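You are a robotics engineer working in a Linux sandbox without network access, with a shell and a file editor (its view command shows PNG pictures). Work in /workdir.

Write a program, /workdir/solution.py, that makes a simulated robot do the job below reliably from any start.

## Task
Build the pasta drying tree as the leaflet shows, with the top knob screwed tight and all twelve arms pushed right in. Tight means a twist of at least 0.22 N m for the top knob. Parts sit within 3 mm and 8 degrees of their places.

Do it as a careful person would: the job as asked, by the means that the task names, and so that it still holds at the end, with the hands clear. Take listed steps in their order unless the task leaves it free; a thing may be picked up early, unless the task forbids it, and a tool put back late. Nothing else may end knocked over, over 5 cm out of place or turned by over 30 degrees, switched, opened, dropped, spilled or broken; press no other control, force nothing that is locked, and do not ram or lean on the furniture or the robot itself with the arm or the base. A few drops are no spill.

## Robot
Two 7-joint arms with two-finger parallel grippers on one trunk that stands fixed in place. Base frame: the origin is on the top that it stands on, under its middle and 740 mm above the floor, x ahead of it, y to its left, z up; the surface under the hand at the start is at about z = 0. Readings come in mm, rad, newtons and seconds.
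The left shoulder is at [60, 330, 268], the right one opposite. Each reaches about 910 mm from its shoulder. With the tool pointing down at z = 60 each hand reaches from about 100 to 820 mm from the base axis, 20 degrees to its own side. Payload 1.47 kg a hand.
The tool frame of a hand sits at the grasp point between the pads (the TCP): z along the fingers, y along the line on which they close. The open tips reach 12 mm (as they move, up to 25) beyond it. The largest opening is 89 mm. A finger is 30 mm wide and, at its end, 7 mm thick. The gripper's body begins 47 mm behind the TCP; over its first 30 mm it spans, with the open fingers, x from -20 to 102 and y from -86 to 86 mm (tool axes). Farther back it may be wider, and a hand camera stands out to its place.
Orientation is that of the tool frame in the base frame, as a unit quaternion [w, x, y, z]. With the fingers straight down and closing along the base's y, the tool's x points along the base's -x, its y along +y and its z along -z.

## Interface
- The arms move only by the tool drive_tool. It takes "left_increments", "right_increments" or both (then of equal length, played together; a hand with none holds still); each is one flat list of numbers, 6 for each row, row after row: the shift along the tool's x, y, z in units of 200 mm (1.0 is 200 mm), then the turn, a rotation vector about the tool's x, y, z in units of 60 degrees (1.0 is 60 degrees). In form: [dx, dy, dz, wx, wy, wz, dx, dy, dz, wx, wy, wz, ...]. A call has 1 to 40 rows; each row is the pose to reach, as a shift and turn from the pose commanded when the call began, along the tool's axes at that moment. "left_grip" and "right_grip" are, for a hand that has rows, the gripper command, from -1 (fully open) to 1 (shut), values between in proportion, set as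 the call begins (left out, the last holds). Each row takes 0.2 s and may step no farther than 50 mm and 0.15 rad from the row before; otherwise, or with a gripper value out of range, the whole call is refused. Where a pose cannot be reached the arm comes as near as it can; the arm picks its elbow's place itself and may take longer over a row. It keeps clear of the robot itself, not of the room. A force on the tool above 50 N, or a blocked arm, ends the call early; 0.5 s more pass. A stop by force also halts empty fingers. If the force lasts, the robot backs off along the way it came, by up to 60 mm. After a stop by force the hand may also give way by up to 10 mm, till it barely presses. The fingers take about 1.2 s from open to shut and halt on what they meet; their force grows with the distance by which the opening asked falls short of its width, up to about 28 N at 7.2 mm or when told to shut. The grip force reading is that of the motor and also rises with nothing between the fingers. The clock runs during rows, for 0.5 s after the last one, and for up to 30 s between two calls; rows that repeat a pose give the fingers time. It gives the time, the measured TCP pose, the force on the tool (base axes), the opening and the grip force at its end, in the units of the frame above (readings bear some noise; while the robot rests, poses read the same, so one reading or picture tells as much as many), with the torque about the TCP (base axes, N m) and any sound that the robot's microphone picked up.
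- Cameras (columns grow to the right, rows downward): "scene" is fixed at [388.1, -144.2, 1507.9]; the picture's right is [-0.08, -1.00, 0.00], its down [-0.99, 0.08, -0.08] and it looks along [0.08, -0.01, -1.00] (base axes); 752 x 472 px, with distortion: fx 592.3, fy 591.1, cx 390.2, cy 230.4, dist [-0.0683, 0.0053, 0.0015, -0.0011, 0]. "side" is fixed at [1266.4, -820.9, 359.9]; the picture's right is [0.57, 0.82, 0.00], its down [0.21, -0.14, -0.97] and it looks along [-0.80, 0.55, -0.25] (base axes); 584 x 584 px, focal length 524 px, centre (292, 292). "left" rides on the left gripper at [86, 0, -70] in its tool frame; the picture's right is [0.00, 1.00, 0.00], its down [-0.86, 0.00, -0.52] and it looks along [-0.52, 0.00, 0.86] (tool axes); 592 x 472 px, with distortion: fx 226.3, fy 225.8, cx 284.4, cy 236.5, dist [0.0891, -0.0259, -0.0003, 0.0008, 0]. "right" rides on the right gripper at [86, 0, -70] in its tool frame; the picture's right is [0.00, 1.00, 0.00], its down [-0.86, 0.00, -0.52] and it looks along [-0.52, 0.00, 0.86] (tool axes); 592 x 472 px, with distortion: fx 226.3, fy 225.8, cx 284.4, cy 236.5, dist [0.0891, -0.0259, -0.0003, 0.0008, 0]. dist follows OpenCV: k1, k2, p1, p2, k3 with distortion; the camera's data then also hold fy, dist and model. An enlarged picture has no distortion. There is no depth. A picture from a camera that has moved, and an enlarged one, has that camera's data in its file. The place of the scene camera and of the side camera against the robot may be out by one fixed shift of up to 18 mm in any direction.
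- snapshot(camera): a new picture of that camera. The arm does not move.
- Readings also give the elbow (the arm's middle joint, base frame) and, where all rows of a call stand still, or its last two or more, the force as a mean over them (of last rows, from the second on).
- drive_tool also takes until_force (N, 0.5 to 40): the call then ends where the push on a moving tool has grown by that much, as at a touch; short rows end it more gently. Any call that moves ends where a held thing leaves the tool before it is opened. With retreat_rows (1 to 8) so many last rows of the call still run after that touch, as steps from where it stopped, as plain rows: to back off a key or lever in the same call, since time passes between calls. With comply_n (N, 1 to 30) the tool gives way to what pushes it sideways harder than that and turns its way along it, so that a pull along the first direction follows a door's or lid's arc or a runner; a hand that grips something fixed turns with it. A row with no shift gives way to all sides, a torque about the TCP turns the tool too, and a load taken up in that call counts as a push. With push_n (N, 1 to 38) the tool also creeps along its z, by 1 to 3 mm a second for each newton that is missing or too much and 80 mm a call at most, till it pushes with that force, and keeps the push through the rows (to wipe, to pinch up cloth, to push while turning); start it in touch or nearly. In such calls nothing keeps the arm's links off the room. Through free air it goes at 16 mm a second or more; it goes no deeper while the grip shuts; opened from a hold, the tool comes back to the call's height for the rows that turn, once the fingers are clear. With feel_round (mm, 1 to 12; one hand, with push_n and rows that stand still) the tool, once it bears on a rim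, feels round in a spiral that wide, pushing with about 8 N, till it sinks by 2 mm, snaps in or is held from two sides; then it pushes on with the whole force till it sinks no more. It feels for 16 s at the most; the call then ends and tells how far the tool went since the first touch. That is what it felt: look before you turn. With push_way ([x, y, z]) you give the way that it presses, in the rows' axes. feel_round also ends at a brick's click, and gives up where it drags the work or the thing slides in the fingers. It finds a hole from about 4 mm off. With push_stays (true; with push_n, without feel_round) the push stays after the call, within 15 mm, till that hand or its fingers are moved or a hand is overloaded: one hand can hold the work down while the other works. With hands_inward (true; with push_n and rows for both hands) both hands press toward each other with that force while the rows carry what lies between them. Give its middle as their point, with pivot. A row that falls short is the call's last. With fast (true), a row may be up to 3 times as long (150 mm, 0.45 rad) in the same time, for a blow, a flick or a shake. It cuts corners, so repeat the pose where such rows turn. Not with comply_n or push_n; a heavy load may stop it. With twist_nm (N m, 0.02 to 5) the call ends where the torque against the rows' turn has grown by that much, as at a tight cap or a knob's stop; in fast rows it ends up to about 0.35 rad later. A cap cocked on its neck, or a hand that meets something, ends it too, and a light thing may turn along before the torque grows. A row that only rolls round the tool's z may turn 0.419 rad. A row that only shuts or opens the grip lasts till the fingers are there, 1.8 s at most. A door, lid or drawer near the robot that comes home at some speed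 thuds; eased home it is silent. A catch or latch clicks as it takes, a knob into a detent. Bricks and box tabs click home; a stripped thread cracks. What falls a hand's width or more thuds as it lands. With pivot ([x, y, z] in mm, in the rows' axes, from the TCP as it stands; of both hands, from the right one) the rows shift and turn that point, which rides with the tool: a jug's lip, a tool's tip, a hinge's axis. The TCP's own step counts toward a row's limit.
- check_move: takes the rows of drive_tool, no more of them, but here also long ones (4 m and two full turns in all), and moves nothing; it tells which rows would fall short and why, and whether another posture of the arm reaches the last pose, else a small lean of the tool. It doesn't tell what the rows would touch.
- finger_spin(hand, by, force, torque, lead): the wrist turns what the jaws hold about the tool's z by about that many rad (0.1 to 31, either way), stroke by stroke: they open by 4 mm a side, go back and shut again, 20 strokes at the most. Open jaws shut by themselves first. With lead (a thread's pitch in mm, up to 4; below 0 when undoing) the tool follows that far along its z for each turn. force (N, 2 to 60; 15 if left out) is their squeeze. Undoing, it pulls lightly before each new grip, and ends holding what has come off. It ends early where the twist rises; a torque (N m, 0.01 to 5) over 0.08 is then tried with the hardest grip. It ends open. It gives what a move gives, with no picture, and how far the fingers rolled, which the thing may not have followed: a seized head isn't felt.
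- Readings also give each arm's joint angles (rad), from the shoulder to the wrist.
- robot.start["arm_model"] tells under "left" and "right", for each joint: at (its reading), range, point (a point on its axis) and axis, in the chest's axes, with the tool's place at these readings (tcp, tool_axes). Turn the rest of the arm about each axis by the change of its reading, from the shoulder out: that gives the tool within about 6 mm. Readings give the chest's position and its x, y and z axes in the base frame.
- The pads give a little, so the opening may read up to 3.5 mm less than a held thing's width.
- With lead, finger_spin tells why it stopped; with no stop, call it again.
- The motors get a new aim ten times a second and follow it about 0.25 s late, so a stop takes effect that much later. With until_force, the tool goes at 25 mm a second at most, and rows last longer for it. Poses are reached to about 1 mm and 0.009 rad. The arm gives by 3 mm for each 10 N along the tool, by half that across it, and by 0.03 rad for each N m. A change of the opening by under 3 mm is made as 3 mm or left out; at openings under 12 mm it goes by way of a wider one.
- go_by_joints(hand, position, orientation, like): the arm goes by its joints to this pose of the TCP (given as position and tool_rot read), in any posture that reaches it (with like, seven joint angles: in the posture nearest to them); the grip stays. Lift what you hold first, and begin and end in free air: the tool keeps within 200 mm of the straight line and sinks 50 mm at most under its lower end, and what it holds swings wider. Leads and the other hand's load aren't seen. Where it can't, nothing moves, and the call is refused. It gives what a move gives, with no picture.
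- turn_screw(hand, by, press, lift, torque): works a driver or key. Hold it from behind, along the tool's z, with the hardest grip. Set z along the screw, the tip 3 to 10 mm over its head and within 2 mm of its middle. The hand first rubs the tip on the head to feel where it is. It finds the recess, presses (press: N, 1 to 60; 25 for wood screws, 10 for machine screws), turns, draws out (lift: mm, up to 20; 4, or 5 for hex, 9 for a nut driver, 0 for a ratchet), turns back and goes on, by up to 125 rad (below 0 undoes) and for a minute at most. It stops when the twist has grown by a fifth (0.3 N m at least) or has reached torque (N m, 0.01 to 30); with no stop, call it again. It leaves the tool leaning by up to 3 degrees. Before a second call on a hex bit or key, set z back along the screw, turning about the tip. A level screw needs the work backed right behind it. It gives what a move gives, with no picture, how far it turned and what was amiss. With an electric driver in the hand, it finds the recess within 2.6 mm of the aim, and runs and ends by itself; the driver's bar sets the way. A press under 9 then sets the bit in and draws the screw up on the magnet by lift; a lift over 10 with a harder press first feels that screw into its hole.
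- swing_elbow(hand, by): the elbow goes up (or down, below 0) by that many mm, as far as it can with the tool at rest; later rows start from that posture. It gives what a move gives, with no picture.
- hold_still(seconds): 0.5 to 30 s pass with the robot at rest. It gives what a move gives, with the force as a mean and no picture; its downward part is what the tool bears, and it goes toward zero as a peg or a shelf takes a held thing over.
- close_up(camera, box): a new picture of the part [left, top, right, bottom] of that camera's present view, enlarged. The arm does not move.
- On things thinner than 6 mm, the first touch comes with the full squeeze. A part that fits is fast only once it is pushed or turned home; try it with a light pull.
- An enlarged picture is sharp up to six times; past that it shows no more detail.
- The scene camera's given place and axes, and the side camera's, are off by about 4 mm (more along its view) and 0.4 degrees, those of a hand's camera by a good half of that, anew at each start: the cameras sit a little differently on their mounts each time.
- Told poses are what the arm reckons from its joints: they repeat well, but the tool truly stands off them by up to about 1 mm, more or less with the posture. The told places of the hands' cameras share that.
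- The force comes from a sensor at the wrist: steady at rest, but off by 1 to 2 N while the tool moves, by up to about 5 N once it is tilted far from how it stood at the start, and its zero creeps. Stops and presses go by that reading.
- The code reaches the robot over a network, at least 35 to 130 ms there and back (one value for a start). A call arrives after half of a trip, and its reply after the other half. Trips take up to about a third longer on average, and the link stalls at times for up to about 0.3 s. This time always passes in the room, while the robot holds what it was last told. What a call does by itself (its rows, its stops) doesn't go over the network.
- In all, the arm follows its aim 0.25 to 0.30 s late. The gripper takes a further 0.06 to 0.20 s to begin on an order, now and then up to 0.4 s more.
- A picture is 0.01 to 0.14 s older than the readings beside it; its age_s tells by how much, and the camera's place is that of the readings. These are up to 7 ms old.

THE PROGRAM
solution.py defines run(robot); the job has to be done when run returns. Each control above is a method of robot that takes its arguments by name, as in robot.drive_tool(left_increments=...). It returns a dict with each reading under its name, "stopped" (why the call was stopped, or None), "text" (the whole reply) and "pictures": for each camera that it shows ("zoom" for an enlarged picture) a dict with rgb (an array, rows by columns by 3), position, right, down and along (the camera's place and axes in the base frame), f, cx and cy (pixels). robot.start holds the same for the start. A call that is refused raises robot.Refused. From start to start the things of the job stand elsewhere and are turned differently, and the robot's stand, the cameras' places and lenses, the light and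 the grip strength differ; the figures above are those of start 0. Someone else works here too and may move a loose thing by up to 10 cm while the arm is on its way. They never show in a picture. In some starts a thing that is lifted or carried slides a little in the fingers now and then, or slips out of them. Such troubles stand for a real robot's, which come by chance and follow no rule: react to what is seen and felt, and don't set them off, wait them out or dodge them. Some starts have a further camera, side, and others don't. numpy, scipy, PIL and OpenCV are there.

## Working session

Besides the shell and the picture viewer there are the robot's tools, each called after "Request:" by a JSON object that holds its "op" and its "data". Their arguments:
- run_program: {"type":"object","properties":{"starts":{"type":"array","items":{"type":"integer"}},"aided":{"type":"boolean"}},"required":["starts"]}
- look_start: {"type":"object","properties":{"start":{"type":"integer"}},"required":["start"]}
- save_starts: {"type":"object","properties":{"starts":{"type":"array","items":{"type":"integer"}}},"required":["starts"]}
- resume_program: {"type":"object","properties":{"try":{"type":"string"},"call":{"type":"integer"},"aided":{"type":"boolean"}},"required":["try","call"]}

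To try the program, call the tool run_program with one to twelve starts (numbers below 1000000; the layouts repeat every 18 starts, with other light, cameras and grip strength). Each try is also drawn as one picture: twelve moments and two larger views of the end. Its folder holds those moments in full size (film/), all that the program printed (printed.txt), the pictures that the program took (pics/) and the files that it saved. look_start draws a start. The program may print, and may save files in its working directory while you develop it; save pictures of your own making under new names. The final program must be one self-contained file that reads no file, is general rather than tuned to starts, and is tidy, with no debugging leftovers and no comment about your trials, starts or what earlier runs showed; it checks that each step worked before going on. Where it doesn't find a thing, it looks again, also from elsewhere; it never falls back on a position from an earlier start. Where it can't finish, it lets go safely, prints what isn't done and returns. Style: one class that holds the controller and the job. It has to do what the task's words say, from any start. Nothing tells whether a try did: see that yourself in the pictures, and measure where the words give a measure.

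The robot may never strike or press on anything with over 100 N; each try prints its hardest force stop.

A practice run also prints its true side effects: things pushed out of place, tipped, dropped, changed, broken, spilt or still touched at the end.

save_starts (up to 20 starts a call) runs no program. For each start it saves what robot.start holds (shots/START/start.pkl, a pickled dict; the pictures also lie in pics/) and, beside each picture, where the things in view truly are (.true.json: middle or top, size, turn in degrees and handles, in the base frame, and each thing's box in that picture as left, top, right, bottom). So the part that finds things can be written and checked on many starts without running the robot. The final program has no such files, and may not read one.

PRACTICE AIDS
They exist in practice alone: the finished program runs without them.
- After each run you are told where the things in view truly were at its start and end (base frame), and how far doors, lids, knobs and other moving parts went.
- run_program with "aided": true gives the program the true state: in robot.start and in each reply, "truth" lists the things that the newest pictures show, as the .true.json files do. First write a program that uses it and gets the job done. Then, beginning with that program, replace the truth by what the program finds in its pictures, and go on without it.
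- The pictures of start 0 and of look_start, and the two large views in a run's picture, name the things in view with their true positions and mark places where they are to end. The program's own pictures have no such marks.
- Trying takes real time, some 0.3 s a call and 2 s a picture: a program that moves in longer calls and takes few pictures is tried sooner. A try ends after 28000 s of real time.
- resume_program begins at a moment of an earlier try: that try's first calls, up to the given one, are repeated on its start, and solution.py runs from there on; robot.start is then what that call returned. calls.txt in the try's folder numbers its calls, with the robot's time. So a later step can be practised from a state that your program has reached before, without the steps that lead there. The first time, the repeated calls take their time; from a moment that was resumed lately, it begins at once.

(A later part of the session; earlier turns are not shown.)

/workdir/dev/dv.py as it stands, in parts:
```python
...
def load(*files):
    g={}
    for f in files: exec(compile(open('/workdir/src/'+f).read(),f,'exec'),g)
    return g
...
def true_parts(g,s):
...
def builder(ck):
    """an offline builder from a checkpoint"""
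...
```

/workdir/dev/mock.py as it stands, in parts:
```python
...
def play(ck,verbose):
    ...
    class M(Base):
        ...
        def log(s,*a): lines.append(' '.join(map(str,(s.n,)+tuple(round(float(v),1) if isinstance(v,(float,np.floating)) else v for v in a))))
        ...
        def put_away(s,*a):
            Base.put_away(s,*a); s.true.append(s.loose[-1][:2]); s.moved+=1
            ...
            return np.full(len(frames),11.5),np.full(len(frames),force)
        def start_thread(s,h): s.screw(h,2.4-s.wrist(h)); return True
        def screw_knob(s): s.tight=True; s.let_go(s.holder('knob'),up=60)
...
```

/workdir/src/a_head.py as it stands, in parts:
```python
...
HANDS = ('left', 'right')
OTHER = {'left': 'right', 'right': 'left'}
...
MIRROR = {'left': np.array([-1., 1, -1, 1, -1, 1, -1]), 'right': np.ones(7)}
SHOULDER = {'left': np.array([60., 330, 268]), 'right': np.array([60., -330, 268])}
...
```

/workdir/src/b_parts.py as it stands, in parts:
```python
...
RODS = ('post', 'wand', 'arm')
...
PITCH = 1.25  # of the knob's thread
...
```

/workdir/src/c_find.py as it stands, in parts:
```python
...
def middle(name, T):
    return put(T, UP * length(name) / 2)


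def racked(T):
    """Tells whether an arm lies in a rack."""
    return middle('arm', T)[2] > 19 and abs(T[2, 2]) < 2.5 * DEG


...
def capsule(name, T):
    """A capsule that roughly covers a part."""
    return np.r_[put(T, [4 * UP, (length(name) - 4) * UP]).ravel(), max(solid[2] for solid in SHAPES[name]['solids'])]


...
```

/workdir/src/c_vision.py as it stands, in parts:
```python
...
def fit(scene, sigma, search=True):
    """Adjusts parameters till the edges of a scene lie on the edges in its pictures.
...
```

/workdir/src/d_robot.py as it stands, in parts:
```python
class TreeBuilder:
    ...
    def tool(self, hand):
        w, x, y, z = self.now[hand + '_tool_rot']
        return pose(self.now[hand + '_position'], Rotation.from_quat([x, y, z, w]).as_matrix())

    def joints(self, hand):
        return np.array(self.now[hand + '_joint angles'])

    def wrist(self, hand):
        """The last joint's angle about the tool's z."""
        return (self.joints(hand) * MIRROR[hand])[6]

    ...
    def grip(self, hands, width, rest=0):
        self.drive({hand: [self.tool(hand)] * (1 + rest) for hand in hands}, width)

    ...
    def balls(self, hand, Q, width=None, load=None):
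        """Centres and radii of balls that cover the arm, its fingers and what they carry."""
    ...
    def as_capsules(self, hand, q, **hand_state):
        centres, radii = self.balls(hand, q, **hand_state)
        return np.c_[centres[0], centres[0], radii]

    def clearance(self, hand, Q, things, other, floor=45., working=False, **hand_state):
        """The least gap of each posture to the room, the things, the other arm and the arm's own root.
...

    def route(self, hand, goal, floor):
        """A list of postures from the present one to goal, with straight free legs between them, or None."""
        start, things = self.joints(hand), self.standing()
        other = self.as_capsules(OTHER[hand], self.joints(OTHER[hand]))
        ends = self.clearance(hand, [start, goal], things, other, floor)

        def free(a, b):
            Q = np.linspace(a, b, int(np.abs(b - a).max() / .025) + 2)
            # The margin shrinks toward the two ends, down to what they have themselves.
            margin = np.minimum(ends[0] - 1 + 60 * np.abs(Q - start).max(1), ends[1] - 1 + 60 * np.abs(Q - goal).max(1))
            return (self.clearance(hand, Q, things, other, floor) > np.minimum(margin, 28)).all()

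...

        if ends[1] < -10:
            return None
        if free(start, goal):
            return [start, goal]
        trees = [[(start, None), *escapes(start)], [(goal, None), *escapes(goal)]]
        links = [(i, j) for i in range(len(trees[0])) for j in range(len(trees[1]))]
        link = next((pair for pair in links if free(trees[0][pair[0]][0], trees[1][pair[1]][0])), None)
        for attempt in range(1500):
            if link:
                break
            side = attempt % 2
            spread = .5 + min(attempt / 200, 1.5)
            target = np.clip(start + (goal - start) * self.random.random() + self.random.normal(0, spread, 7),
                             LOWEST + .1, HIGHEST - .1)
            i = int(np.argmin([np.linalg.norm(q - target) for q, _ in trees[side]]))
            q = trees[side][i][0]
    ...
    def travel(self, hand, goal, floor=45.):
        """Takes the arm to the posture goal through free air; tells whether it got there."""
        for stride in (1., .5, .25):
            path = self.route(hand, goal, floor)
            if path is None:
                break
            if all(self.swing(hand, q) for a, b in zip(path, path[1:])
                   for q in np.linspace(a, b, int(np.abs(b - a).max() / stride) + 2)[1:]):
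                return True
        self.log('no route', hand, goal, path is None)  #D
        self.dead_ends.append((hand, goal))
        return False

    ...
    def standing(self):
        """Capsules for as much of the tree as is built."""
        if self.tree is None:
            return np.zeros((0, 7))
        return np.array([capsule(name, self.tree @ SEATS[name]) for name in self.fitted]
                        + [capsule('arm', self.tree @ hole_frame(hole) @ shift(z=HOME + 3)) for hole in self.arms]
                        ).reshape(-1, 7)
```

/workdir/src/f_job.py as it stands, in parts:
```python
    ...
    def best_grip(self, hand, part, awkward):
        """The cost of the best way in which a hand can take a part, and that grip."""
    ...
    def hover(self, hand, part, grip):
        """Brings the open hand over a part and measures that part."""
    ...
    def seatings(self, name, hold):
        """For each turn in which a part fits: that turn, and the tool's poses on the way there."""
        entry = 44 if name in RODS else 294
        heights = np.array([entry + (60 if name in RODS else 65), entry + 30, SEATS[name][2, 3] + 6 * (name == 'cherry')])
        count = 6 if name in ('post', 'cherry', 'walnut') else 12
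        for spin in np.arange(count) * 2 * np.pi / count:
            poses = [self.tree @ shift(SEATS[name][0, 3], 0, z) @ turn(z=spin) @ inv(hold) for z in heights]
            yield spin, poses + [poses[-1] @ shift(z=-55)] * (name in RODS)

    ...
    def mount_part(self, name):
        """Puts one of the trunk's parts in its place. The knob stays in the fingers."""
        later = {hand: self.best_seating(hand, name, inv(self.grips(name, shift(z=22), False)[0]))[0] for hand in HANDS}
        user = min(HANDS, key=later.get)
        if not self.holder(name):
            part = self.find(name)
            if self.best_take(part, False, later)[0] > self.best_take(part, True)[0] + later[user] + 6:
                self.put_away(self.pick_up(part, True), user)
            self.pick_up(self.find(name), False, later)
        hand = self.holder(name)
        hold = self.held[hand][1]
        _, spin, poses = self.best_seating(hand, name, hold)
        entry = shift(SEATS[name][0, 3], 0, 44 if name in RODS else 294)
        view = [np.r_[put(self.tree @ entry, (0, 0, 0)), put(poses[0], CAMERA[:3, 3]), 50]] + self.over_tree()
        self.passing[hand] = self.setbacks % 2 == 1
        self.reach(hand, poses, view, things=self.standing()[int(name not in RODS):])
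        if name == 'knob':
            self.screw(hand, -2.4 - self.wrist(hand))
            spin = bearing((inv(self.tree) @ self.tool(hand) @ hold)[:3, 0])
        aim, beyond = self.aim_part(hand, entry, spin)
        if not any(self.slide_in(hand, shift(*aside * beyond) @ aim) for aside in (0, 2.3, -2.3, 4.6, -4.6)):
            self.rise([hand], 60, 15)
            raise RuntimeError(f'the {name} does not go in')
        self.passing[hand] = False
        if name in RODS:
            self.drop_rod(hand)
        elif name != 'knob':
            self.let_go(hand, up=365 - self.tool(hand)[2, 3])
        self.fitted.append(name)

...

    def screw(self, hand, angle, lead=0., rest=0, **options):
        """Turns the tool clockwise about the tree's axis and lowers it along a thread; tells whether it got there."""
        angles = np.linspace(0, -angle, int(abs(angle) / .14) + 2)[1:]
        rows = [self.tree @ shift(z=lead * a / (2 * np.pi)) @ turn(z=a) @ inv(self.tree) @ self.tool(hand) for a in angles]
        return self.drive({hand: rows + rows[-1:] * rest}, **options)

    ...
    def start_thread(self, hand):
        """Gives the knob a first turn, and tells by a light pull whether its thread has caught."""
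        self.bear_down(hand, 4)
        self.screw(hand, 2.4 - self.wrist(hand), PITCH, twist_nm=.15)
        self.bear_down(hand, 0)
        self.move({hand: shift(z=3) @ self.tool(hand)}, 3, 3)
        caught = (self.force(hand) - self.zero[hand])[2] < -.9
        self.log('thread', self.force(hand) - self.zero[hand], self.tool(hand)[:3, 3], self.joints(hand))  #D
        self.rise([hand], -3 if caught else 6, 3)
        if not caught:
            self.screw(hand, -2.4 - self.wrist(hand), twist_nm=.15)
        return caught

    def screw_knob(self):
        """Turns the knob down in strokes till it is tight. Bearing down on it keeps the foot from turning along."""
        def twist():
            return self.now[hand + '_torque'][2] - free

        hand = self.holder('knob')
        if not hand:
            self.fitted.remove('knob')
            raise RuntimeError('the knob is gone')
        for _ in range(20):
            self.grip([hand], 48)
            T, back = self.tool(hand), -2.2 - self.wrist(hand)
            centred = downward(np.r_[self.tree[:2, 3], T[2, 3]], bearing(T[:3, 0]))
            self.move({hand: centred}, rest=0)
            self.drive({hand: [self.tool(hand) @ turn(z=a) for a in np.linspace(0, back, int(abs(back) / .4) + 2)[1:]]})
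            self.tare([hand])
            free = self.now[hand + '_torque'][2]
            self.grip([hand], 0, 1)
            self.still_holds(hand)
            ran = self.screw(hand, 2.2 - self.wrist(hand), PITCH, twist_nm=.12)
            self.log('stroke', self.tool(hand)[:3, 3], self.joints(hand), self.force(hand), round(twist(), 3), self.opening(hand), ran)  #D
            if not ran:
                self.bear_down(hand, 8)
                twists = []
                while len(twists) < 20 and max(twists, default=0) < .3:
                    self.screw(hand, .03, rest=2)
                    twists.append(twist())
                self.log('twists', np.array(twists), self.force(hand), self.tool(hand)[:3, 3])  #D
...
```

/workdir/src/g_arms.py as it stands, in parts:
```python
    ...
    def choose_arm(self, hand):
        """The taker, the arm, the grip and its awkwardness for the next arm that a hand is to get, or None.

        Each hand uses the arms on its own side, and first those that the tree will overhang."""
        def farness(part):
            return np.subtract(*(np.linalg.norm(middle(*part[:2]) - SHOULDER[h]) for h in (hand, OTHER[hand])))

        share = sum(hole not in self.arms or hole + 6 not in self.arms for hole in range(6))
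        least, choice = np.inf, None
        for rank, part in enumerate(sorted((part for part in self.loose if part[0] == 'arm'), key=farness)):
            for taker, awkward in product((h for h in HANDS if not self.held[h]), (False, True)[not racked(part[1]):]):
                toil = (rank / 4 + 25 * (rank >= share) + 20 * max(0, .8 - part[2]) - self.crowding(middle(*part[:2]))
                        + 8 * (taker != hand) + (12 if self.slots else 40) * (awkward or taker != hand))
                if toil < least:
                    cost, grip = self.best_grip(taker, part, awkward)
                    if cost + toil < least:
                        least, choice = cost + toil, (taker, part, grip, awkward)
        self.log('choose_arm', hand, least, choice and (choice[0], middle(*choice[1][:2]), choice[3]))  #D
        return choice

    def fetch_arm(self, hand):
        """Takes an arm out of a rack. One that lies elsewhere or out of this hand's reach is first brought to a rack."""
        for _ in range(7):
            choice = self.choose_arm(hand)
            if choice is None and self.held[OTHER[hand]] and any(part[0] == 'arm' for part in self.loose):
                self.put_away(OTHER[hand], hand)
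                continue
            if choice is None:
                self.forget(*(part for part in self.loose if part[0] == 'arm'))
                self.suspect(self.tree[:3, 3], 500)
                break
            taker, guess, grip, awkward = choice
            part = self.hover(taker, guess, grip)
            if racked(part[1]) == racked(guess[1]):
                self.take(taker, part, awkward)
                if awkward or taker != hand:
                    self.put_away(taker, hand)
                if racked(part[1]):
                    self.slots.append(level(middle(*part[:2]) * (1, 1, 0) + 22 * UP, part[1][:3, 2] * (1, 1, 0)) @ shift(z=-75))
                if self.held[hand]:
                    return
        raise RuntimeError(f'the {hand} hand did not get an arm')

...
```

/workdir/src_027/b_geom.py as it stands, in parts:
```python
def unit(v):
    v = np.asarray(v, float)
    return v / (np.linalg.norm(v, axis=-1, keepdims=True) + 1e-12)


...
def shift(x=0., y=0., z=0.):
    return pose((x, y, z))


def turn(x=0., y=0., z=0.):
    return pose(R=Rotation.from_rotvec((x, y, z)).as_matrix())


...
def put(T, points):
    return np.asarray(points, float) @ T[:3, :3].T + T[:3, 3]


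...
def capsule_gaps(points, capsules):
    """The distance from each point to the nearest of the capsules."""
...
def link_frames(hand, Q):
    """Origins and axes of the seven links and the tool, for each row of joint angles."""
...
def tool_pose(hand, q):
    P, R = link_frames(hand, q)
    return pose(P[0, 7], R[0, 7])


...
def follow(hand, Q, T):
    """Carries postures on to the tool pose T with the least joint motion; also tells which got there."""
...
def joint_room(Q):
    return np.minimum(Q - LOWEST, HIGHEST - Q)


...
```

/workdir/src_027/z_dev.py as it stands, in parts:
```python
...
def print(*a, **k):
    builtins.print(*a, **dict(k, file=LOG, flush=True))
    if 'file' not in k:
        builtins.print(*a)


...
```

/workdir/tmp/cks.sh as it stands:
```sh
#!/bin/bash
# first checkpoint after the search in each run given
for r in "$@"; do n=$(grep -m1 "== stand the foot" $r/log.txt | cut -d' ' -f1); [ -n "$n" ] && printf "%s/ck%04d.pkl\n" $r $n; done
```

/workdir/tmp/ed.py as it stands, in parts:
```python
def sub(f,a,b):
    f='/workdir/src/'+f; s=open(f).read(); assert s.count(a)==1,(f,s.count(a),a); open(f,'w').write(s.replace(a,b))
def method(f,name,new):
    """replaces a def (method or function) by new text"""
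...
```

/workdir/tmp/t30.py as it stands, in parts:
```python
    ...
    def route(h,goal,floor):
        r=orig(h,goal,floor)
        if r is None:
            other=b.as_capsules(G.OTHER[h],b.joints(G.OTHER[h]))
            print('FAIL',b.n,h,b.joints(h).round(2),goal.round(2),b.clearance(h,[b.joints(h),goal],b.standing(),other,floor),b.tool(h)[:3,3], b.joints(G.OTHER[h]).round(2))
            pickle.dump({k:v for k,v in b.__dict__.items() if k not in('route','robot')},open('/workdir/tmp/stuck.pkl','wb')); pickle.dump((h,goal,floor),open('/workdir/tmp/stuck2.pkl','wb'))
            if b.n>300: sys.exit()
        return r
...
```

```bash
cd /workdir; cat > tmp/t31.py <<'E'
import sys; sys.path.insert(0,'/workdir/dev')
from dv import *
import pickle
b,G=builder('runs/027_start64/ck0051.pkl')
b.__dict__.update(pickle.load(open('tmp/stuck.pkl','rb'))); h,goal,floor=pickle.load(open('tmp/stuck2.pkl','rb'))
def parts(q):
    c,r=b.balls(h,q); c=c[0]
    P=dict(other=G.capsule_gaps(c,b.as_capsules(G.OTHER[h],b.joints(G.OTHER[h])))-r-15,mast=G.capsule_gaps(c,G.MAST)-r-8,room=np.r_[[99]*5,(G.ndimage.map_coordinates(b.room,((c-G.MAP_CORNER)/10).T,order=1,mode='nearest')-r)[5:]],tree=G.capsule_gaps(c,b.standing())-r)
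    return {k:(int(v[4:].min()),4+int(v[4:].argmin())) for k,v in P.items()}, b.clearance(h,[q],b.standing(),b.as_capsules(G.OTHER[h],b.joints(G.OTHER[h])),floor).round()
for q in np.linspace(b.joints(h),goal,10): print(parts(q))
print()
for back,rise in ((0,60),(0,130),(0,260)):
    Q,there=G.follow(h,b.joints(h)[None],G.shift(z=rise)@b.tool(h)); print(there,parts(Q[0]))
Q=np.array([[-0.44,-0.71,0.41,2.33,0.26,1.5,1.71]]); T=G.tool_pose('right',Q[0])
for a in np.arange(0,-4.5,-.4):
    Q,_=G.follow('right',Q,T@G.turn(z=a)); print(round(a,1),Q[0].round(2),G.link_frames('right',Q)[0][0,3].round())
E
python3 tmp/t31.py; grep -h "stroke" runs/027_start*/log.txt | grep False | head -20;  grep -B1 -h "stroke.*False" runs/027_start*/log.txt | grep stroke | cut -c1-110
```

```text
({'other': (221, 33), 'mast': (97, 9), 'room': (87, 10), 'tree': (17, 31)}, array([18.]))
({'other': (254, 33), 'mast': (137, 9), 'room': (75, 10), 'tree': (21, 4)}, array([22.]))
({'other': (261, 4), 'mast': (172, 9), 'room': (70, 10), 'tree': (25, 4)}, array([25.]))
({'other': (261, 4), 'mast': (198, 5), 'room': (73, 10), 'tree': (29, 4)}, array([29.]))
({'other': (262, 4), 'mast': (200, 4), 'room': (76, 10), 'tree': (33, 4)}, array([34.]))
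({'other': (263, 4), 'mast': (195, 4), 'room': (92, 10), 'tree': (38, 4)}, array([39.]))
({'other': (264, 4), 'mast': (190, 4), 'room': (99, 4), 'tree': (44, 4)}, array([44.]))
({'other': (266, 4), 'mast': (186, 4), 'room': (99, 4), 'tree': (49, 4)}, array([50.]))
({'other': (264, 5), 'mast': (182, 4), 'room': (99, 4), 'tree': (55, 4)}, array([55.]))
({'other': (246, 19), 'mast': (179, 4), 'room': (99, 4), 'tree': (61, 4)}, array([38.]))

[ True] ({'other': (242, 33), 'mast': (115, 9), 'room': (88, 10), 'tree': (17, 4)}, array([18.]))
[ True] ({'other': (262, 5), 'mast': (148, 9), 'room': (89, 10), 'tree': (17, 4)}, array([17.]))
[ True] ({'other': (264, 4), 'mast': (226, 4), 'room': (99, 4), 'tree': (17, 4)}, array([18.]))
0.0 [-0.44 -0.71  0.41  2.33  0.26  1.5   1.71] [ -71. -245.  522.]
-0.4 [-0.33 -0.68  0.34  2.33  0.21  1.48  1.37] [ -73. -265.  526.]
-0.8 [-0.23 -0.66  0.27  2.34  0.16  1.47  1.02] [ -74. -285.  530.]
-1.2 [-0.13 -0.65  0.2   2.34  0.12  1.46  0.67] [ -74. -303.  532.]
-1.6 [-0.03 -0.64  0.13  2.34  0.08  1.46  0.32] [ -73. -320.  534.]
-2.0 [ 0.07 -0.63  0.05  2.34  0.03  1.45 -0.03] [ -71. -337.  535.]
-2.4 [ 0.17 -0.63 -0.02  2.34 -0.01  1.45 -0.39] [ -69. -353.  535.]
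-2.8 [ 0.27 -0.64 -0.09  2.34 -0.05  1.46 -0.74] [ -66. -370.  535.]
-3.2 [ 0.37 -0.64 -0.16  2.34 -0.09  1.46 -1.09] [ -62. -386.  533.]
-3.6 [ 0.47 -0.66 -0.23  2.34 -0.14  1.47 -1.44] [ -58. -403.  531.]
-4.0 [ 0.57 -0.67 -0.3   2.33 -0.18  1.48 -1.79] [ -52. -420.  528.]
-4.4 [ 0.67 -0.69 -0.37  2.33 -0.23  1.49 -2.14] [ -45. -438.  524.]
360 637 stroke [ 279.7 -159.   320.2] [-0.74 -1.2   0.71  2.29  0.69  1.87  1.44] [ 0.6 -0.1  0.3] -0.02 35.5 False
240 441 stroke [ 339.4 -139.   319.2] [ 0.98  0.23  0.07  1.49 -0.02  1.42 -0.55] [-0.1  0.1  0.5] 0.0 35.5 False
239 399 stroke [ 330.9 -314.4  319.7] [-0.72 -0.85  0.5   2.36  0.36  1.57  1.51] [0.1 0.4 0.2] -0.01 35.6 False
284 552 stroke [ 341.3 -279.   319.2] [ 1.54 -1.15 -0.73  2.29 -0.68  1.82 -1.24] [-0.3  0.1 -0.4] -0.01 35.7 False
263 483 stroke [ 348.6 -288.8  318.8] [-0.03 -0.65  0.13  2.34  0.07  1.45  0.33] [-0.6 -0.3 -0.1] -0.04 35.6 False
415 668 stroke [ 331.7 -282.9  321.8] [ 2.24  0.99 -2.51  2.33  0.52  1.68 -1.41] [-0.3  0.1  0.1] 0.0 35.5 False
410 696 stroke [ 380.6 -241.1  318.6] [-0.6  -0.66  0.64  2.23  0.37  1.48  0.33] [-0.1 -1.   0.5] -0.01 35.7 False
360 637 stroke [ 279.7 -159.   320.2] [-0.74 -1.2   0.71  2.29  0.69  1.87  1.44] [ 0.6 -0.1  0.3] -0.02 35.5 
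240 441 stroke [ 339.4 -139.   319.2] [ 0.98  0.23  0.07  1.49 -0.02  1.42 -0.55] [-0.1  0.1  0.5] 0.0 35.5 Fa
239 399 stroke [ 330.9 -314.4  319.7] [-0.72 -0.85  0.5   2.36  0.36  1.57  1.51] [0.1 0.4 0.2] -0.01 35.6 Fal
284 552 stroke [ 341.3 -279.   319.2] [ 1.54 -1.15 -0.73  2.29 -0.68  1.82 -1.24] [-0.3  0.1 -0.4] -0.01 35.7 
263 483 stroke [ 348.6 -288.8  318.8] [-0.03 -0.65  0.13  2.34  0.07  1.45  0.33] [-0.6 -0.3 -0.1] -0.04 35.6 
415 668 stroke [ 331.7 -282.9  321.8] [ 2.24  0.99 -2.51  2.33  0.52  1.68 -1.41] [-0.3  0.1  0.1] 0.0 35.5 Fa
410 696 stroke [ 380.6 -241.1  318.6] [-0.6  -0.66  0.64  2.23  0.37  1.48  0.33] [-0.1 -1.   0.5] -0.01 35.7 
```

```bash
cd /workdir; cat > tmp/e1.py <<'E'
import sys; sys.path.insert(0,'/workdir/tmp')
from ed import *
sub('d_robot','''    def route(self, hand, goal, floor):''','''    def route(self, hand, goal, floor, most):''')
sub('d_robot','''np.minimum(margin, 28)).all()''','''np.minimum(margin, most)).all()''')
sub('d_robot','''for attempt in range(1500):''','''for attempt in range(900):''')
sub('d_robot','''            path = self.route(hand, goal, floor)
''','''            path = self.route(hand, goal, floor, 28) or self.route(hand, goal, floor, 10)
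''')
sub('f_job','''            self.screw(hand, -2.4 - self.wrist(hand))
            spin''','''            self.screw(hand, self.free_roll(hand, -1))
            spin''')
sub('f_job','''        self.screw(hand, 2.4 - self.wrist(hand), PITCH, twist_nm=.15)''','''        self.screw(hand, self.free_roll(hand, 1), PITCH, twist_nm=.15)''')
sub('f_job','''            self.screw(hand, -2.4 - self.wrist(hand), twist_nm=.15)''','''            self.screw(hand, self.free_roll(hand, -1), twist_nm=.15)''')
sub('f_job','''            T, back = self.tool(hand), -2.2 - self.wrist(hand)''','''            T, back = self.tool(hand), self.free_roll(hand, -1)''')
sub('f_job','''            ran = self.screw(hand, 2.2 - self.wrist(hand), PITCH, twist_nm=.12)''','''            ran = self.screw(hand, self.free_roll(hand, 1) - .4, PITCH, twist_nm=.12)''')
sub('f_job','''        for _ in range(20):
            self.grip([hand], 48)''','''        for _ in range(32):
            self.grip([hand], 48)''')
sub('f_job','''    def screw(self, hand''','''    def free_roll(self, hand, side):
        """How far the tool can roll to one side, with the arm, which swings along, clear of everything."""
        things, other = self.standing(), self.as_capsules(OTHER[hand], self.joints(OTHER[hand]))
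        Q, angle = self.joints(hand)[None], 0.
        least = min(10, self.clearance(hand, Q, things, other, 0, True)[0] - 5)
        while side * (Q[0] * MIRROR[hand])[6] < 2.2 and abs(angle) < 6:
            Q, there = follow(hand, Q, self.tool(hand) @ turn(z=angle + side * .15))
            if not there[0] or joint_room(Q).min() < .1 or self.clearance(hand, Q, things, other, 0, True)[0] < least:
                break
            angle += side * .15
        return angle

    def screw(self, hand''')
E
cat tmp/ed.py | head -30; python3 tmp/e1.py; grep -n "self.wrist" src/*.py; cat build.py
```

```text
def sub(f,a,b):
    f='/workdir/src/'+f; s=open(f).read(); assert s.count(a)==1,(f,s.count(a),a); open(f,'w').write(s.replace(a,b))
def method(f,name,new):
    """replaces a def (method or function) by new text"""
    import re
    f='/workdir/src/'+f; s=open(f).read()
    m=re.search(r'^( *)def '+name+r'\(',s,re.M); assert m,name
    e=re.compile(r'\n\n+(?='+(' {0,%d}'%len(m[1]))+r'\S)').search(s,m.end())
    end=e.start()+1 if e else len(s)
    new=new.strip('\n')
    if new: s=s[:m.start()]+new+'\n'+s[end:]
    else: s=s[:m.start()-1]+s[end:]
    open(f,'w').write(s)
src/f_job.py:295:            self.screw(hand, -2.4 - self.wrist(hand))
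src/f_job.py:396:        self.screw(hand, 2.4 - self.wrist(hand), PITCH, twist_nm=.15)
src/f_job.py:403:            self.screw(hand, -2.4 - self.wrist(hand), twist_nm=.15)
src/f_job.py:417:            T, back = self.tool(hand), -2.2 - self.wrist(hand)
src/f_job.py:425:            ran = self.screw(hand, 2.2 - self.wrist(hand), PITCH, twist_nm=.12)
"""python3 build.py [final] [stop=words] [resume=ckfile]"""
import sys,re
a=dict((s.split('=',1)+[''])[:2] for s in sys.argv[1:])
src=''.join(open(f'/workdir/src/{n}.py').read() for n in 'a_head b_geom b_parts c_vision c_find c_room d_robot e_see f_job g_arms h_main'.split())
if 'final' in a: src=''.join(l for l in src.splitlines(True) if not l.rstrip().endswith('#D'))
else: src+=f"\nSTOP={a.get('stop')!r}\nRESUME={a.get('resume')!r}\n"+open('/workdir/src/z_dev.py').read()
if 'script' in a: src+='\n'+open(a['script']).read()
compile(src,'solution.py','exec'); open('/workdir/solution.py','w').write(src); print(len(src.splitlines()),'lines')Traceback (most recent call last):
  File "/workdir/tmp/e1.py", line 3, in <module>
    sub('d_robot','''    def route(self, hand, goal, floor):''','''    def route(self, hand, goal, floor, most):''')
    ~~~^^^^^^^^^^^^^^^^^^^^^^^^^^^^^^^^^^^^^^^^^^^^^^^^^^^^^^^^^^^^^^^^^^^^^^^^^^^^^^^^^^^^^^^^^^^^^^^^^^^^^^^^^^^^^
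  File "/workdir/tmp/ed.py", line 2, in sub
    f='/workdir/src/'+f; s=open(f).read(); assert s.count(a)==1,(f,s.count(a),a); open(f,'w').write(s.replace(a,b))
                           ~~~~^^^
FileNotFoundError: [Errno 2] No such file or directory: '/workdir/src/d_robot'
```

```bash
cd /workdir; sed -i "s#f='/workdir/src/'+f;#f='/workdir/src/'+f.replace('.py','')+'.py';#" tmp/ed.py; sed -i 's/self.free_roll(hand, 1) - .4/self.free_roll(hand, 1)/' tmp/e1.py; cat >> tmp/e1.py <<'E'
method('d_robot','wrist','')
E
python3 tmp/e1.py; grep -n "self.wrist" src/*.py; sed -i 's/s.screw(h,2.4-s.wrist(h)); return True/s.screw(h,s.free_roll(h,1)); s.log("rolls",s.free_roll(h,-1)); return True/' dev/mock.py; sed -n 66,76p src/a_head.py src/d_robot.py >/dev/null; sed -n 10,24p src/d_robot.py
export OMP_NUM_THREADS=1 OPENBLAS_NUM_THREADS=1; tmp/cks.sh runs/027_start{64,70} | xargs -P2 -n1 timeout 270 python3 dev/mock.py; grep rolls tmp/mock{64,70}.txt
```

```text
        self.lens, self.mount = {}, {}  # for each hand: a whole picture of its camera, and that camera's place
        self.held = dict.fromkeys(HANDS)  # name and pose in the tool frame
        self.source = {}  # where each hand took its part
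        self.passing = {}  # for each hand: does it hold its part only to lay it elsewhere
        self.zero = {}  # each hand's force reading in free air
        self.cloud = np.zeros((0, 3))  # points of the room
        self.known = np.zeros(MAP_SHAPE[:2], bool)  # cells that the robot has been over
        self.room = None  # the distance to the nearest furniture, for each cell and height
        self.table = np.zeros(MAP_SHAPE[:2], bool)
        self.bare = np.zeros(MAP_SHAPE[:2], int)  # above 0 where most pictures showed nothing but table
        self.unseen = np.ones(MAP_SHAPE[:2])
        self.loose = []  # name, pose and certainty of the parts on the table
        self.phantoms = []  # name and place of sightings that a closer look did not bear out
        self.slots = []  # empty places in the racks
        self.ready, self.setbacks = False, 0
70 layout 16 site [ 400. -250.] calls 540 moved 1 turns 4 noroute 0 cpu 11 | Could not push in 2 arms: not where it was; The tree is built.
64 layout 10 site [ 348. -290.] calls 852 moved 28 turns 3 noroute 0 cpu 28 | Could not push in 2 arms: the hands did not get an arm each; Could not push in 2 arms: the hands did not get an arm each; Could not push in 2 arms: the hands did not get an arm each; Could not push in 2 arms: the hands did not get an arm each; Could not push in 2 arms: the hands did not get an arm each; Could not push in 2 arms: the hands did not get an arm each; Could not push in 2 arms: the hands did not get an arm each; Not done: push in 2 arms
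tmp/mock64.txt:170 rolls -1.2
tmp/mock70.txt:211 rolls -3.6
```

```bash
cd /workdir; cat > tmp/e1.py <<'E'
import sys; sys.path.insert(0,'/workdir/tmp')
from ed import *
sub('f_job','''            yield spin, poses + [poses[-1] @ shift(z=-55)] * (name in RODS)''','''            after = [shift(z=-55)] * (name in RODS) + [turn(z=roll) for roll in (1.2, 0, -1.2)] * (name == 'knob')
            yield spin, poses + [poses[-1] @ T for T in after]''')
sub('f_job','''        for _ in range(32):
            self.grip([hand], 48)''','''        for _ in range(40):
            self.grip([hand], 48)''')
E
python3 tmp/e1.py; grep -n "push in 2" tmp/mock64.txt | head -2; awk '/== push in 2/{f=1} f' tmp/mock64.txt | head -50 | cut -c1-170
```

```text
154:442 == push in 2 arms
179:Could not push in 2 arms: the hands did not get an arm each
442 == push in 2 arms
442 turn -90.0 right 1.6
447   locate right [0. 0. 0.] [0. 0. 0.] [1. 1. 1. 1. 1. 1. 1. 1. 1. 1. 1.]
451   torque [0, 0, 0] [0 0 0]
452   torque [0, 0, 0] [0 0 0]
454   locate right [0. 0. 0.] [0. 0. 0.] [1. 1. 1. 1. 1. 1. 1. 1. 1. 1. 1.]
454 pair 8 -74 1.2
454 choose_arm left 14.5 ('left', array([194.71,  87.58,   6.  ]), True)
457 choose_arm left 2.2 ('left', array([197.,  87.,  22.]), False)
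462 take left arm [ 0.01  0.   -0.01] 12
464 choose_arm right inf None
464 put_away left right arm [232. 151.  22.]
465   hold left arm 1.0 1.0 [ 0. -0.  0. -0. -0. -0.] tip [0. 0. 0.] 
469 choose_arm right 26.8 ('right', array([232., 151.,  22.]), False)
480 take right arm [-0. -0.  0.] 12
482 choose_arm left inf None
482 put_away right left arm [232. 151.  22.]
483   hold right arm 1.0 1.0 [0. 0. 0. 0. 0. 0.] tip [0. 0. 0.] 
487 choose_arm left 1.3 ('left', array([232., 151.,  22.]), False)
494 take left arm [ 0.04  0.   -0.05] 12
496 choose_arm right inf None
496 put_away left right arm [232. 151.  22.]
497   hold left arm 1.0 1.0 [ 0. -0.  0. -0.  0. -0.] tip [0. 0. 0.] 
501 choose_arm right 26.3 ('right', array([232., 151.,  22.]), False)
508 take right arm [-0. -0. -0.] 12
Could not push in 2 arms: the hands did not get an arm each
510 == push in 2 arms
510 pair 8 -74 1.2
510 choose_arm left inf None
510 put_away right left arm [232. 151.  22.]
511   hold right arm 1.0 1.0 [ 0.  0.  0. -0.  0.  0.] tip [0. 0. 0.] 
515 choose_arm left 1.2 ('left', array([232., 151.,  22.]), False)
522 take left arm [ 0.08  0.   -0.11] 12
524 choose_arm right inf None
524 put_away left right arm [232. 151.  22.]
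525   hold left arm 1.0 1.0 [ 0. -0.  0.  0. -0. -0.] tip [0. 0. 0.] 
529 choose_arm right 26.3 ('right', array([232., 151.,  22.]), False)
536 take right arm [-0. -0. -0.] 12
538 choose_arm left inf None
538 put_away right left arm [232. 151.  22.]
539   hold right arm 1.0 1.0 [ 0. -0.  0. -0. -0. -0.] tip [0. 0. 0.] 
543 choose_arm left 1.2 ('left', array([232., 151.,  22.]), False)
550 take left arm [ 0.08  0.   -0.11] 12
552 choose_arm right inf None
552 put_away left right arm [232. 151.  22.]
553   hold left arm 1.0 1.0 [ 0. -0.  0.  0. -0. -0.] tip [0. 0. 0.] 
557 choose_arm right 26.3 ('right', array([232., 151.,  22.]), False)
564 take right arm [-0. -0. -0.] 12
Could not push in 2 arms: the hands did not get an arm each
566 == push in 2 arms
```

```bash
cd /workdir; cat > tmp/e1.py <<'E'
import sys; sys.path.insert(0,'/workdir/tmp')
from ed import *
sub('g_arms','''product((h for h in HANDS if not self.held[h]), (False, True)[not racked(part[1]):]):''','''product(HANDS, (False, True)[not racked(part[1]):]):''')
sub('g_arms','''                        + 8 * (taker != hand) + (12''','''                        + 8 * (taker != hand) + 99 * bool(self.held[taker]) + (12''')
sub('g_arms','''            if choice is None and self.held[OTHER[hand]] and any(part[0] == 'arm' for part in self.loose):
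                self.put_away(OTHER[hand], hand)
                continue
''','')
sub('g_arms','''            part = self.hover(taker, guess, grip)
''','''            if self.held[taker]:
                self.put_away(taker, hand)
                continue
            part = self.hover(taker, guess, grip)
''')
sub('g_arms','''        self.log('choose_arm', hand, least, choice and (choice[0], middle(*choice[1][:2]), choice[3]))  #D''','''        self.log('choose_arm', hand, least, (choice[0], middle(*choice[1][:2]), choice[3]) if choice else [(middle(*p[:2]).round(), p[2]) for p in self.loose])  #D''')
E
python3 tmp/e1.py;export OMP_NUM_THREADS=1 OPENBLAS_NUM_THREADS=1; tmp/cks.sh runs/027_start{64,70} | xargs -P2 -n1 timeout 270 python3 dev/mock.py; grep rolls tmp/mock{64,70}.txt;  grep choose_arm tmp/mock64.txt | cut -c1-170 | head -30
```

```text
70 layout 16 site [ 400. -250.] calls 540 moved 1 turns 4 noroute 0 cpu 12 | Could not push in 2 arms: not where it was; The tree is built.
64 layout 10 site [ 348. -290.] calls 503 moved 1 turns 4 noroute 0 cpu 16 | Could not push in 2 arms: the right hand did not get an arm; Could not push in 2 arms: the right hand did not get an arm; Could not push in 2 arms: the right hand did not get an arm; Could not push in 2 arms: the right hand did not get an arm; Could not push in 2 arms: the right hand did not get an arm; Could not push in 2 arms: the right hand did not get an arm; Could not push in 2 arms: the right hand did not get an arm; Not done: push in 2 arms
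tmp/mock64.txt:170 rolls -3.0
tmp/mock70.txt:211 rolls -3.9
174 choose_arm left 1.5 ('left', array([247.15, 181.43,  22.  ]), False)
183 choose_arm right -1.3 ('right', array([ 593.96, -409.24,   22.  ]), False)
238 choose_arm left 2.1 ('left', array([229.79, 149.81,  22.  ]), False)
247 choose_arm right 1.1 ('right', array([ 621.39, -385.9 ,   22.  ]), False)
299 choose_arm left 2.4 ('left', array([211.5 , 117.46,  22.  ]), False)
308 choose_arm right 2.7 ('right', array([ 706., -316.,   22.]), False)
344 choose_arm left 2.4 ('left', array([176.89,  54.1 ,  22.  ]), False)
354 choose_arm right 3.6 ('right', array([ 648.14, -361.78,   22.  ]), False)
405 choose_arm left 2.5 ('left', array([159.53,  22.6 ,  22.  ]), False)
414 choose_arm right 8.5 ('right', array([ 678., -339.,   22.]), False)
470 choose_arm left 14.8 ('left', array([194.71,  87.58,   6.  ]), True)
474 choose_arm left 2.6 ('left', array([197.,  87.,  22.]), False)
484 choose_arm right inf [(array([ 817., -322.,    6.]), np.float64(0.8830131200314651))]
488 choose_arm right inf [(array([ 817., -322.,    6.]), np.float64(0.8745761802030516))]
490 choose_arm right inf [(array([ 817., -322.,    6.]), np.float64(0.8745759946720466))]
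492 choose_arm right inf [(array([ 817., -322.,    6.]), np.float64(0.8744998148669607))]
494 choose_arm right inf [(array([ 817., -322.,    6.]), np.float64(0.8744688012312234))]
496 choose_arm right inf [(array([ 817., -322.,    6.]), np.float64(0.8745509412423401))]
498 choose_arm right inf [(array([ 817., -322.,    6.]), np.float64(0.8744696830304504))]
```

```bash
cd /workdir; cat dev/dv.py; python3 - <<'E'
import sys; sys.path.insert(0,'/workdir/dev')
from dv import *
b,G=builder('runs/027_start64/ck0051.pkl'); g=G.fit.__globals__
for s in range(18):
    try: P=true_parts(g,s)
    except Exception as e: print(s,e); continue
    out=[]
    for n,T in P:
        m=G.middle(n,T); d=min(np.linalg.norm((m-G.SHOULDER[h])[:2]) for h in G.HANDS)
        if d>620 or d<200: out.append((n,m.round().tolist(),round(d)))
    print(s,out)
print([(n,G.middle(n,T).round().tolist(),round(c,2)) for n,T,c in b.loose])
E
```

```text
"""offline helpers"""
import sys,pickle,glob,json,time
import numpy as np, cv2
np.set_printoptions(precision=2,suppress=True,linewidth=220)
def load(*files):
    g={}
    for f in files: exec(compile(open('/workdir/src/'+f).read(),f,'exec'),g)
    return g
def truth(s):
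    T={}
    for f in glob.glob(f'/workdir/shots/{s%18}/pics/*.true.json'):
        for t in json.load(open(f))['things']: T[(t['name'],tuple(t['centre']))]=t
    return list(T.values())
def pictures(g,s,kind=None):
    """survey pictures of run 013 with calibrated mounts"""
    from types import SimpleNamespace as NS
    G=NS(**g); D=pickle.load(open(f'/workdir/runs/013_start{s}/survey.pkl','rb')); out=[]; M={}
    fb=np.array([(x,sd*51,z,9) for x in(-6,6) for sd in(1,-1) for z in range(-22,14,6)]+[(0,sd*y,z,r) for sd in(1,-1) for y,z,r in((58,-32,20),(70,-48,22))],float)
    for d in D:
        p=d['p']; p['log']=np.log(cv2.GaussianBlur(p['rgb'].astype(np.float32),(0,0),.7)+25); h=d['h']
        if h not in M:
            q=dict(p,eye=G.CAMERA,blockers=np.zeros((0,4))); x,_=G.fit(lambda x:[(G.FINGERS,G.shift(*x),q)],[2,2,2]); M[h]=G.shift(*-x)@G.CAMERA
        u,_,v=np.linalg.svd(np.c_[p['right'],p['down'],p['along']]); p['told']=G.pose(p['position'],u@v)
        p['eye']=d['T']@M[h]; B=[np.c_[G.put(d['T'],fb[:,:3]),fb[:,3]]]
        for k in G.HANDS:
            t=G.ARM_BALLS*[1,1,G.MIRROR[k][0],1,1]
            t=t[t[:,0]<7] if k==h else np.vstack([t,[(7,0,50,-15,30),(7,0,-50,-15,30)]])
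            P,R=G.link_frames(k,d['q'][k]); l=t[:,0].astype(int); B.append(np.c_[P[0,l]+np.einsum('kij,kj->ki',R[0,l],t[:,1:4]),t[:,4]])
        B+=[np.linspace(m[[0,1,2,6]],m[3:],n) for m,n in zip(G.MAST,(2,4,14,5))]
        p['blockers']=np.vstack(B); p['kind']=d['kind']; p['h']=h
        if kind in(None,d['kind']): out.append(p)
    return out
def true_parts(g,s):
    from types import SimpleNamespace as NS
    G=NS(**g); out=[]
    for t in truth(s):
        n=t['name']; c=np.array(t['centre']); a=t['yaw']*G.DEG
        if 'arm' in n: u=G.heading(a); out.append(('arm',G.level(c-75*u,u)))
        elif 'post' in n or 'wand' in n: u=G.heading(a+np.pi/2); out.append((n.split()[1],G.level(c-t['size'][2]/2*u,u)))
        else: out.append(('foot' if 'foot' in n else 'spacer' if 'spacer' in n else n.split()[0],G.shift(c[0],c[1],0)@G.turn(z=a-(30*G.DEG if 'foot' in n else 0))))
    return out
STARTS=[18,19,20,21,22,23,24,25,26,27,28,35]
ALL='a_head.py b_geom.py b_parts.py c_vision.py c_find.py c_room.py'.split()
def builder(ck):
    """an offline builder from a checkpoint"""
    from types import SimpleNamespace as NS
    g={}; src=''.join(open(f'/workdir/src/{n}.py').read() for n in 'a_head b_geom b_parts c_vision c_find c_room d_robot e_see f_job g_arms h_main'.split())
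    exec(compile(src,'all','exec'),g)
    D=pickle.load(open(ck,'rb')); b=g['TreeBuilder'](NS(start=D['now'])); b.__dict__.update(D)
    b.cloud=np.float64(b.cloud)
    for k in ('known','bare','unseen'):
        a=getattr(b,k); a=a*2 if k=='bare' and a.dtype==bool else a; setattr(b,k,np.pad(a,[(0,n-m) for n,m in zip(g['MAP_SHAPE'],a.shape)]))
    if len(b.cloud): b.update_map()
    b.log=lambda *a: print(*a); b.draw=lambda *a: None
    return b,NS(**g)
def dumps(pattern):
    for f in sorted(glob.glob('/workdir/runs/'+pattern)):
        p=pickle.load(open(f,'rb')); p['file']=f; p['log']=np.log(cv2.GaussianBlur(p['rgb'].astype(np.float32),(0,0),.7)+25)
        import os
        e=sorted(glob.glob(f.replace('/pic','/ent')[:-4]+'*'),key=os.path.getmtime); p['ents']=[pickle.load(open(x,'rb')) for x in e]; p['ent']=p['ents'][-1] if e else None
        yield p
0 [('spacer', [133.0, -224.0, 10.0], 129), ('arm', [725.0, -387.0, 22.0], 667), ('arm', [713.0, -421.0, 22.0], 659), ('arm', [701.0, -456.0, 22.0], 653), ('arm', [689.0, -490.0, 22.0], 649), ('arm', [677.0, -523.0, 22.0], 646), ('arm', [665.0, -557.0, 22.0], 646)]
1 [('cherry', [122.0, -450.0, 14.0], 135)]
2 [('foot', [11.0, -164.0, 22.0], 173), ('arm', [84.0, -493.0, 10.0], 165)]
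3 [('arm', [833.0, -288.0, 10.0], 774), ('arm', [762.0, -297.0, 22.0], 703), ('arm', [731.0, -317.0, 22.0], 671), ('arm', [701.0, -337.0, 22.0], 641)]
4 [('arm', [713.0, -340.0, 22.0], 653), ('arm', [689.0, -367.0, 22.0], 630)]
5 [('arm', [785.0, -296.0, 22.0], 726), ('arm', [760.0, -322.0, 22.0], 700), ('arm', [734.0, -348.0, 22.0], 674), ('arm', [708.0, -374.0, 22.0], 649), ('arm', [683.0, -399.0, 22.0], 627)]
6 [('arm', [843.0, -300.0, 6.0], 784), ('arm', [750.0, -297.0, 22.0], 691), ('arm', [727.0, -326.0, 22.0], 667), ('arm', [705.0, -354.0, 22.0], 645), ('arm', [683.0, -382.0, 22.0], 625)]
7 [('arm', [705.0, -369.0, 22.0], 646)]
8 [('arm', [803.0, -308.0, 6.0], 743), ('arm', [715.0, -316.0, 22.0], 655), ('arm', [690.0, -343.0, 22.0], 630)]
9 [('foot', [57.0, -164.0, 22.0], 166), ('arm', [171.0, -408.0, 6.0], 136)]
10 [('arm', [817.0, -322.0, 6.0], 757), ('arm', [706.0, -316.0, 22.0], 646)]
11 [('arm', [791.0, -286.0, 22.0], 732), ('arm', [767.0, -313.0, 22.0], 707), ('arm', [743.0, -340.0, 22.0], 683), ('arm', [719.0, -368.0, 22.0], 660), ('arm', [696.0, -395.0, 22.0], 639)]
12 [('arm', [805.0, -262.0, 6.0], 748), ('arm', [760.0, -372.0, 22.0], 701), ('arm', [733.0, -398.0, 22.0], 676), ('arm', [707.0, -423.0, 22.0], 654), ('arm', [682.0, -448.0, 22.0], 633)]
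13 [('arm', [810.0, -245.0, 6.0], 755), ('arm', [786.0, -345.0, 22.0], 726), ('arm', [757.0, -368.0, 22.0], 698), ('arm', [730.0, -391.0, 22.0], 673), ('arm', [702.0, -414.0, 22.0], 647)]
14 [('arm', [778.0, -360.0, 22.0], 719), ('arm', [750.0, -383.0, 22.0], 692), ('arm', [722.0, -407.0, 22.0], 666), ('arm', [694.0, -430.0, 22.0], 642), ('walnut', [675.0, -229.0, 14.0], 623)]
15 [('arm', [747.0, -366.0, 22.0], 688), ('arm', [716.0, -384.0, 22.0], 658), ('arm', [684.0, -403.0, 22.0], 628), ('walnut', [675.0, -198.0, 14.0], 629)]
16 [('arm', [745.0, -407.0, 22.0], 689), ('arm', [724.0, -436.0, 22.0], 672), ('arm', [701.0, -465.0, 22.0], 655), ('arm', [679.0, -494.0, 22.0], 640), ('arm', [658.0, -523.0, 22.0], 628)]
17 [('foot', [155.0, -202.0, 22.0], 159), ('arm', [172.0, 208.0, 22.0], 166), ('arm', [144.0, 183.0, 22.0], 169), ('arm', [118.0, 159.0, 22.0], 181)]
[('foot', [348.0, -290.0, 22.0], np.float64(0.94)), ('cherry', [538.0, -467.0, 14.0], np.float64(0.77)), ('walnut', [502.0, -571.0, 14.0], np.float64(0.97)), ('wand', [471.0, -127.0, 7.0], np.float64(0.82)), ('arm', [594.0, -409.0, 22.0], np.float64(0.92)), ('arm', [676.0, -340.0, 22.0], np.float64(0.76)), ('arm', [648.0, -362.0, 22.0], np.float64(0.95)), ('arm', [621.0, -386.0, 22.0], np.float64(0.88)), ('arm', [704.0, -316.0, 22.0], np.float64(0.78)), ('arm', [160.0, 23.0, 22.0], np.float64(0.95)), ('arm', [195.0, 88.0, 6.0], np.float64(0.97)), ('arm', [211.0, 117.0, 22.0], np.float64(0.92)), ('arm', [230.0, 150.0, 22.0], np.float64(0.9)), ('arm', [177.0, 54.0, 22.0], np.float64(0.91)), ('arm', [247.0, 181.0, 22.0], np.float64(0.84)), ('spacer', [330.0, -72.0, 10.0], np.float64(0.82)), ('knob', [61.0, -113.0, 15.0], np.float64(0.99))]
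```

```bash
cd /workdir; cat > tmp/t32.py <<'E'
import sys; sys.path.insert(0,'/workdir/dev')
from dv import *
b,G=builder('runs/027_start64/ck0051.pkl'); g=G.fit.__globals__; b.room=None; b.dead_ends=[]
for s in range(18):
    P=true_parts(g,s); b.loose=[(n,T,1) for n,T in P]
    for part in b.loose:
        n,T,_=part; m=G.middle(n,T); d=min(np.linalg.norm((m-G.SHOULDER[h])[:2]) for h in G.HANDS)
        if d>690 or (n=='arm' and m[2]<20):
            h=min(G.HANDS,key=lambda h:np.linalg.norm((m-G.SHOULDER[h])[:2])); r=G.unit((m-G.SHOULDER[h])*(1,1,0))
            near=min((G.capsule_gaps(np.linspace(*G.put(T,[(0,0,0),(0,0,150)]),7),G.capsule(*o[:2])[None]).min(),o[0]) for o in b.loose if o is not part)
            print(s,n,m.round(),round(d),h,'angle to radial',round(np.degrees(np.arccos(abs(r@T[:3,2])))),'near',round(near[0]),near[1],[round(min(b.best_grip(h,part,aw)[0] for h in G.HANDS),1) for aw in (False,True)])
E
python3 tmp/t32.py
```

```text
0 arm [394. 163.   6.] 373 left angle to radial 17 near 55 arm [np.float64(2.3), np.float64(1.6)]
1 arm [477. -22.   6.] 518 right angle to radial 50 near 65 arm [np.float64(1.6), np.float64(1.7)]
2 arm [ 311. -676.    6.] 427 right angle to radial 43 near 55 arm [np.float64(1.7), np.float64(0.9)]
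2 arm [  84. -493.   10.] 165 right angle to radial 43 near 18 arm [np.float64(3.1), np.float64(4.5)]
3 arm [ 833. -288.   10.] 774 right angle to radial 38 near 32 arm [np.float64(3.2), np.float64(5.4)]
3 arm [ 762. -297.   22.] 703 right angle to radial 60 near 31 arm [np.float64(2.6), np.float64(3.7)]
5 arm [ 785. -296.   22.] 726 right angle to radial 48 near 30 arm [np.float64(2.6), np.float64(4.3)]
5 arm [ 760. -322.   22.] 700 right angle to radial 46 near 30 arm [np.float64(2.3), np.float64(3.4)]
5 arm [326. 202.   6.] 295 left angle to radial 3 near 47 arm [np.float64(2.1), np.float64(2.2)]
6 arm [ 843. -300.    6.] 784 right angle to radial 60 near 50 arm [inf, np.float64(inf)]
6 arm [ 750. -297.   22.] 691 right angle to radial 41 near 31 arm [np.float64(2.2), np.float64(3.0)]
6 arm [ 567. -380.    6.] 509 right angle to radial 38 near 33 cherry [np.float64(1.5), np.float64(1.2)]
6 arm [275. 256.   6.] 227 left angle to radial 31 near 54 arm [np.float64(3.0), np.float64(2.6)]
8 arm [ 803. -308.    6.] 743 right angle to radial 55 near 59 arm [np.float64(3.1), np.float64(4.9)]
8 arm [380.  43.   6.] 430 left angle to radial 89 near 33 arm [np.float64(1.2), np.float64(1.3)]
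9 arm [ 171. -408.    6.] 136 right angle to radial 67 near 93 arm [np.float64(3.3), np.float64(7.1)]
9 arm [438. 228.   6.] 392 left angle to radial 64 near 62 arm [np.float64(1.4), np.float64(1.4)]
10 arm [ 817. -322.    6.] 757 right angle to radial 48 near 73 arm [np.float64(3.1), np.float64(5.0)]
11 arm [ 791. -286.   22.] 732 right angle to radial 44 near 30 arm [np.float64(2.6), np.float64(4.3)]
11 arm [ 767. -313.   22.] 707 right angle to radial 42 near 30 arm [np.float64(2.3), np.float64(4.0)]
11 arm [ 580. -512.    6.] 551 right angle to radial 86 near 71 walnut [np.float64(1.9), np.float64(1.5)]
11 arm [396. 167.   6.] 373 left angle to radial 39 near 62 arm [np.float64(2.5), np.float64(1.5)]
12 arm [ 805. -262.    6.] 748 right angle to radial 54 near 100 arm [np.float64(3.2), np.float64(5.0)]
12 arm [ 760. -372.   22.] 701 right angle to radial 43 near 31 arm [np.float64(2.3), np.float64(3.6)]
13 arm [ 810. -245.    6.] 755 right angle to radial 48 near 75 arm [np.float64(3.1), np.float64(5.0)]
13 arm [ 786. -345.   22.] 726 right angle to radial 50 near 31 arm [np.float64(2.7), np.float64(4.3)]
13 arm [ 757. -368.   22.] 698 right angle to radial 48 near 29 arm [np.float64(2.3), np.float64(3.2)]
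13 arm [ 627. -458.    6.] 581 right angle to radial 37 near 80 walnut [np.float64(1.6), np.float64(1.6)]
14 arm [ 778. -360.   22.] 719 right angle to radial 48 near 30 arm [np.float64(2.5), np.float64(4.2)]
14 arm [ 750. -383.   22.] 692 right angle to radial 46 near 30 arm [np.float64(2.2), np.float64(2.9)]
14 arm [ 594. -417.   18.] 541 right angle to radial 47 near 26 arm [np.float64(1.8), np.float64(1.8)]
14 arm [382. 108.   6.] 391 left angle to radial 44 near 29 post [np.float64(1.6), np.float64(1.8)]
15 arm [ 499. -461.    6.] 458 right angle to radial 73 near 47 arm [np.float64(1.6), np.float64(1.0)]
17 arm [ 456. -388.    6.] 400 right angle to radial 34 near 54 cherry [np.float64(1.5), np.float64(1.4)]
17 arm [262. 225.   6.] 228 left angle to radial 24 near 71 arm [np.float64(2.7), np.float64(2.3)]
```

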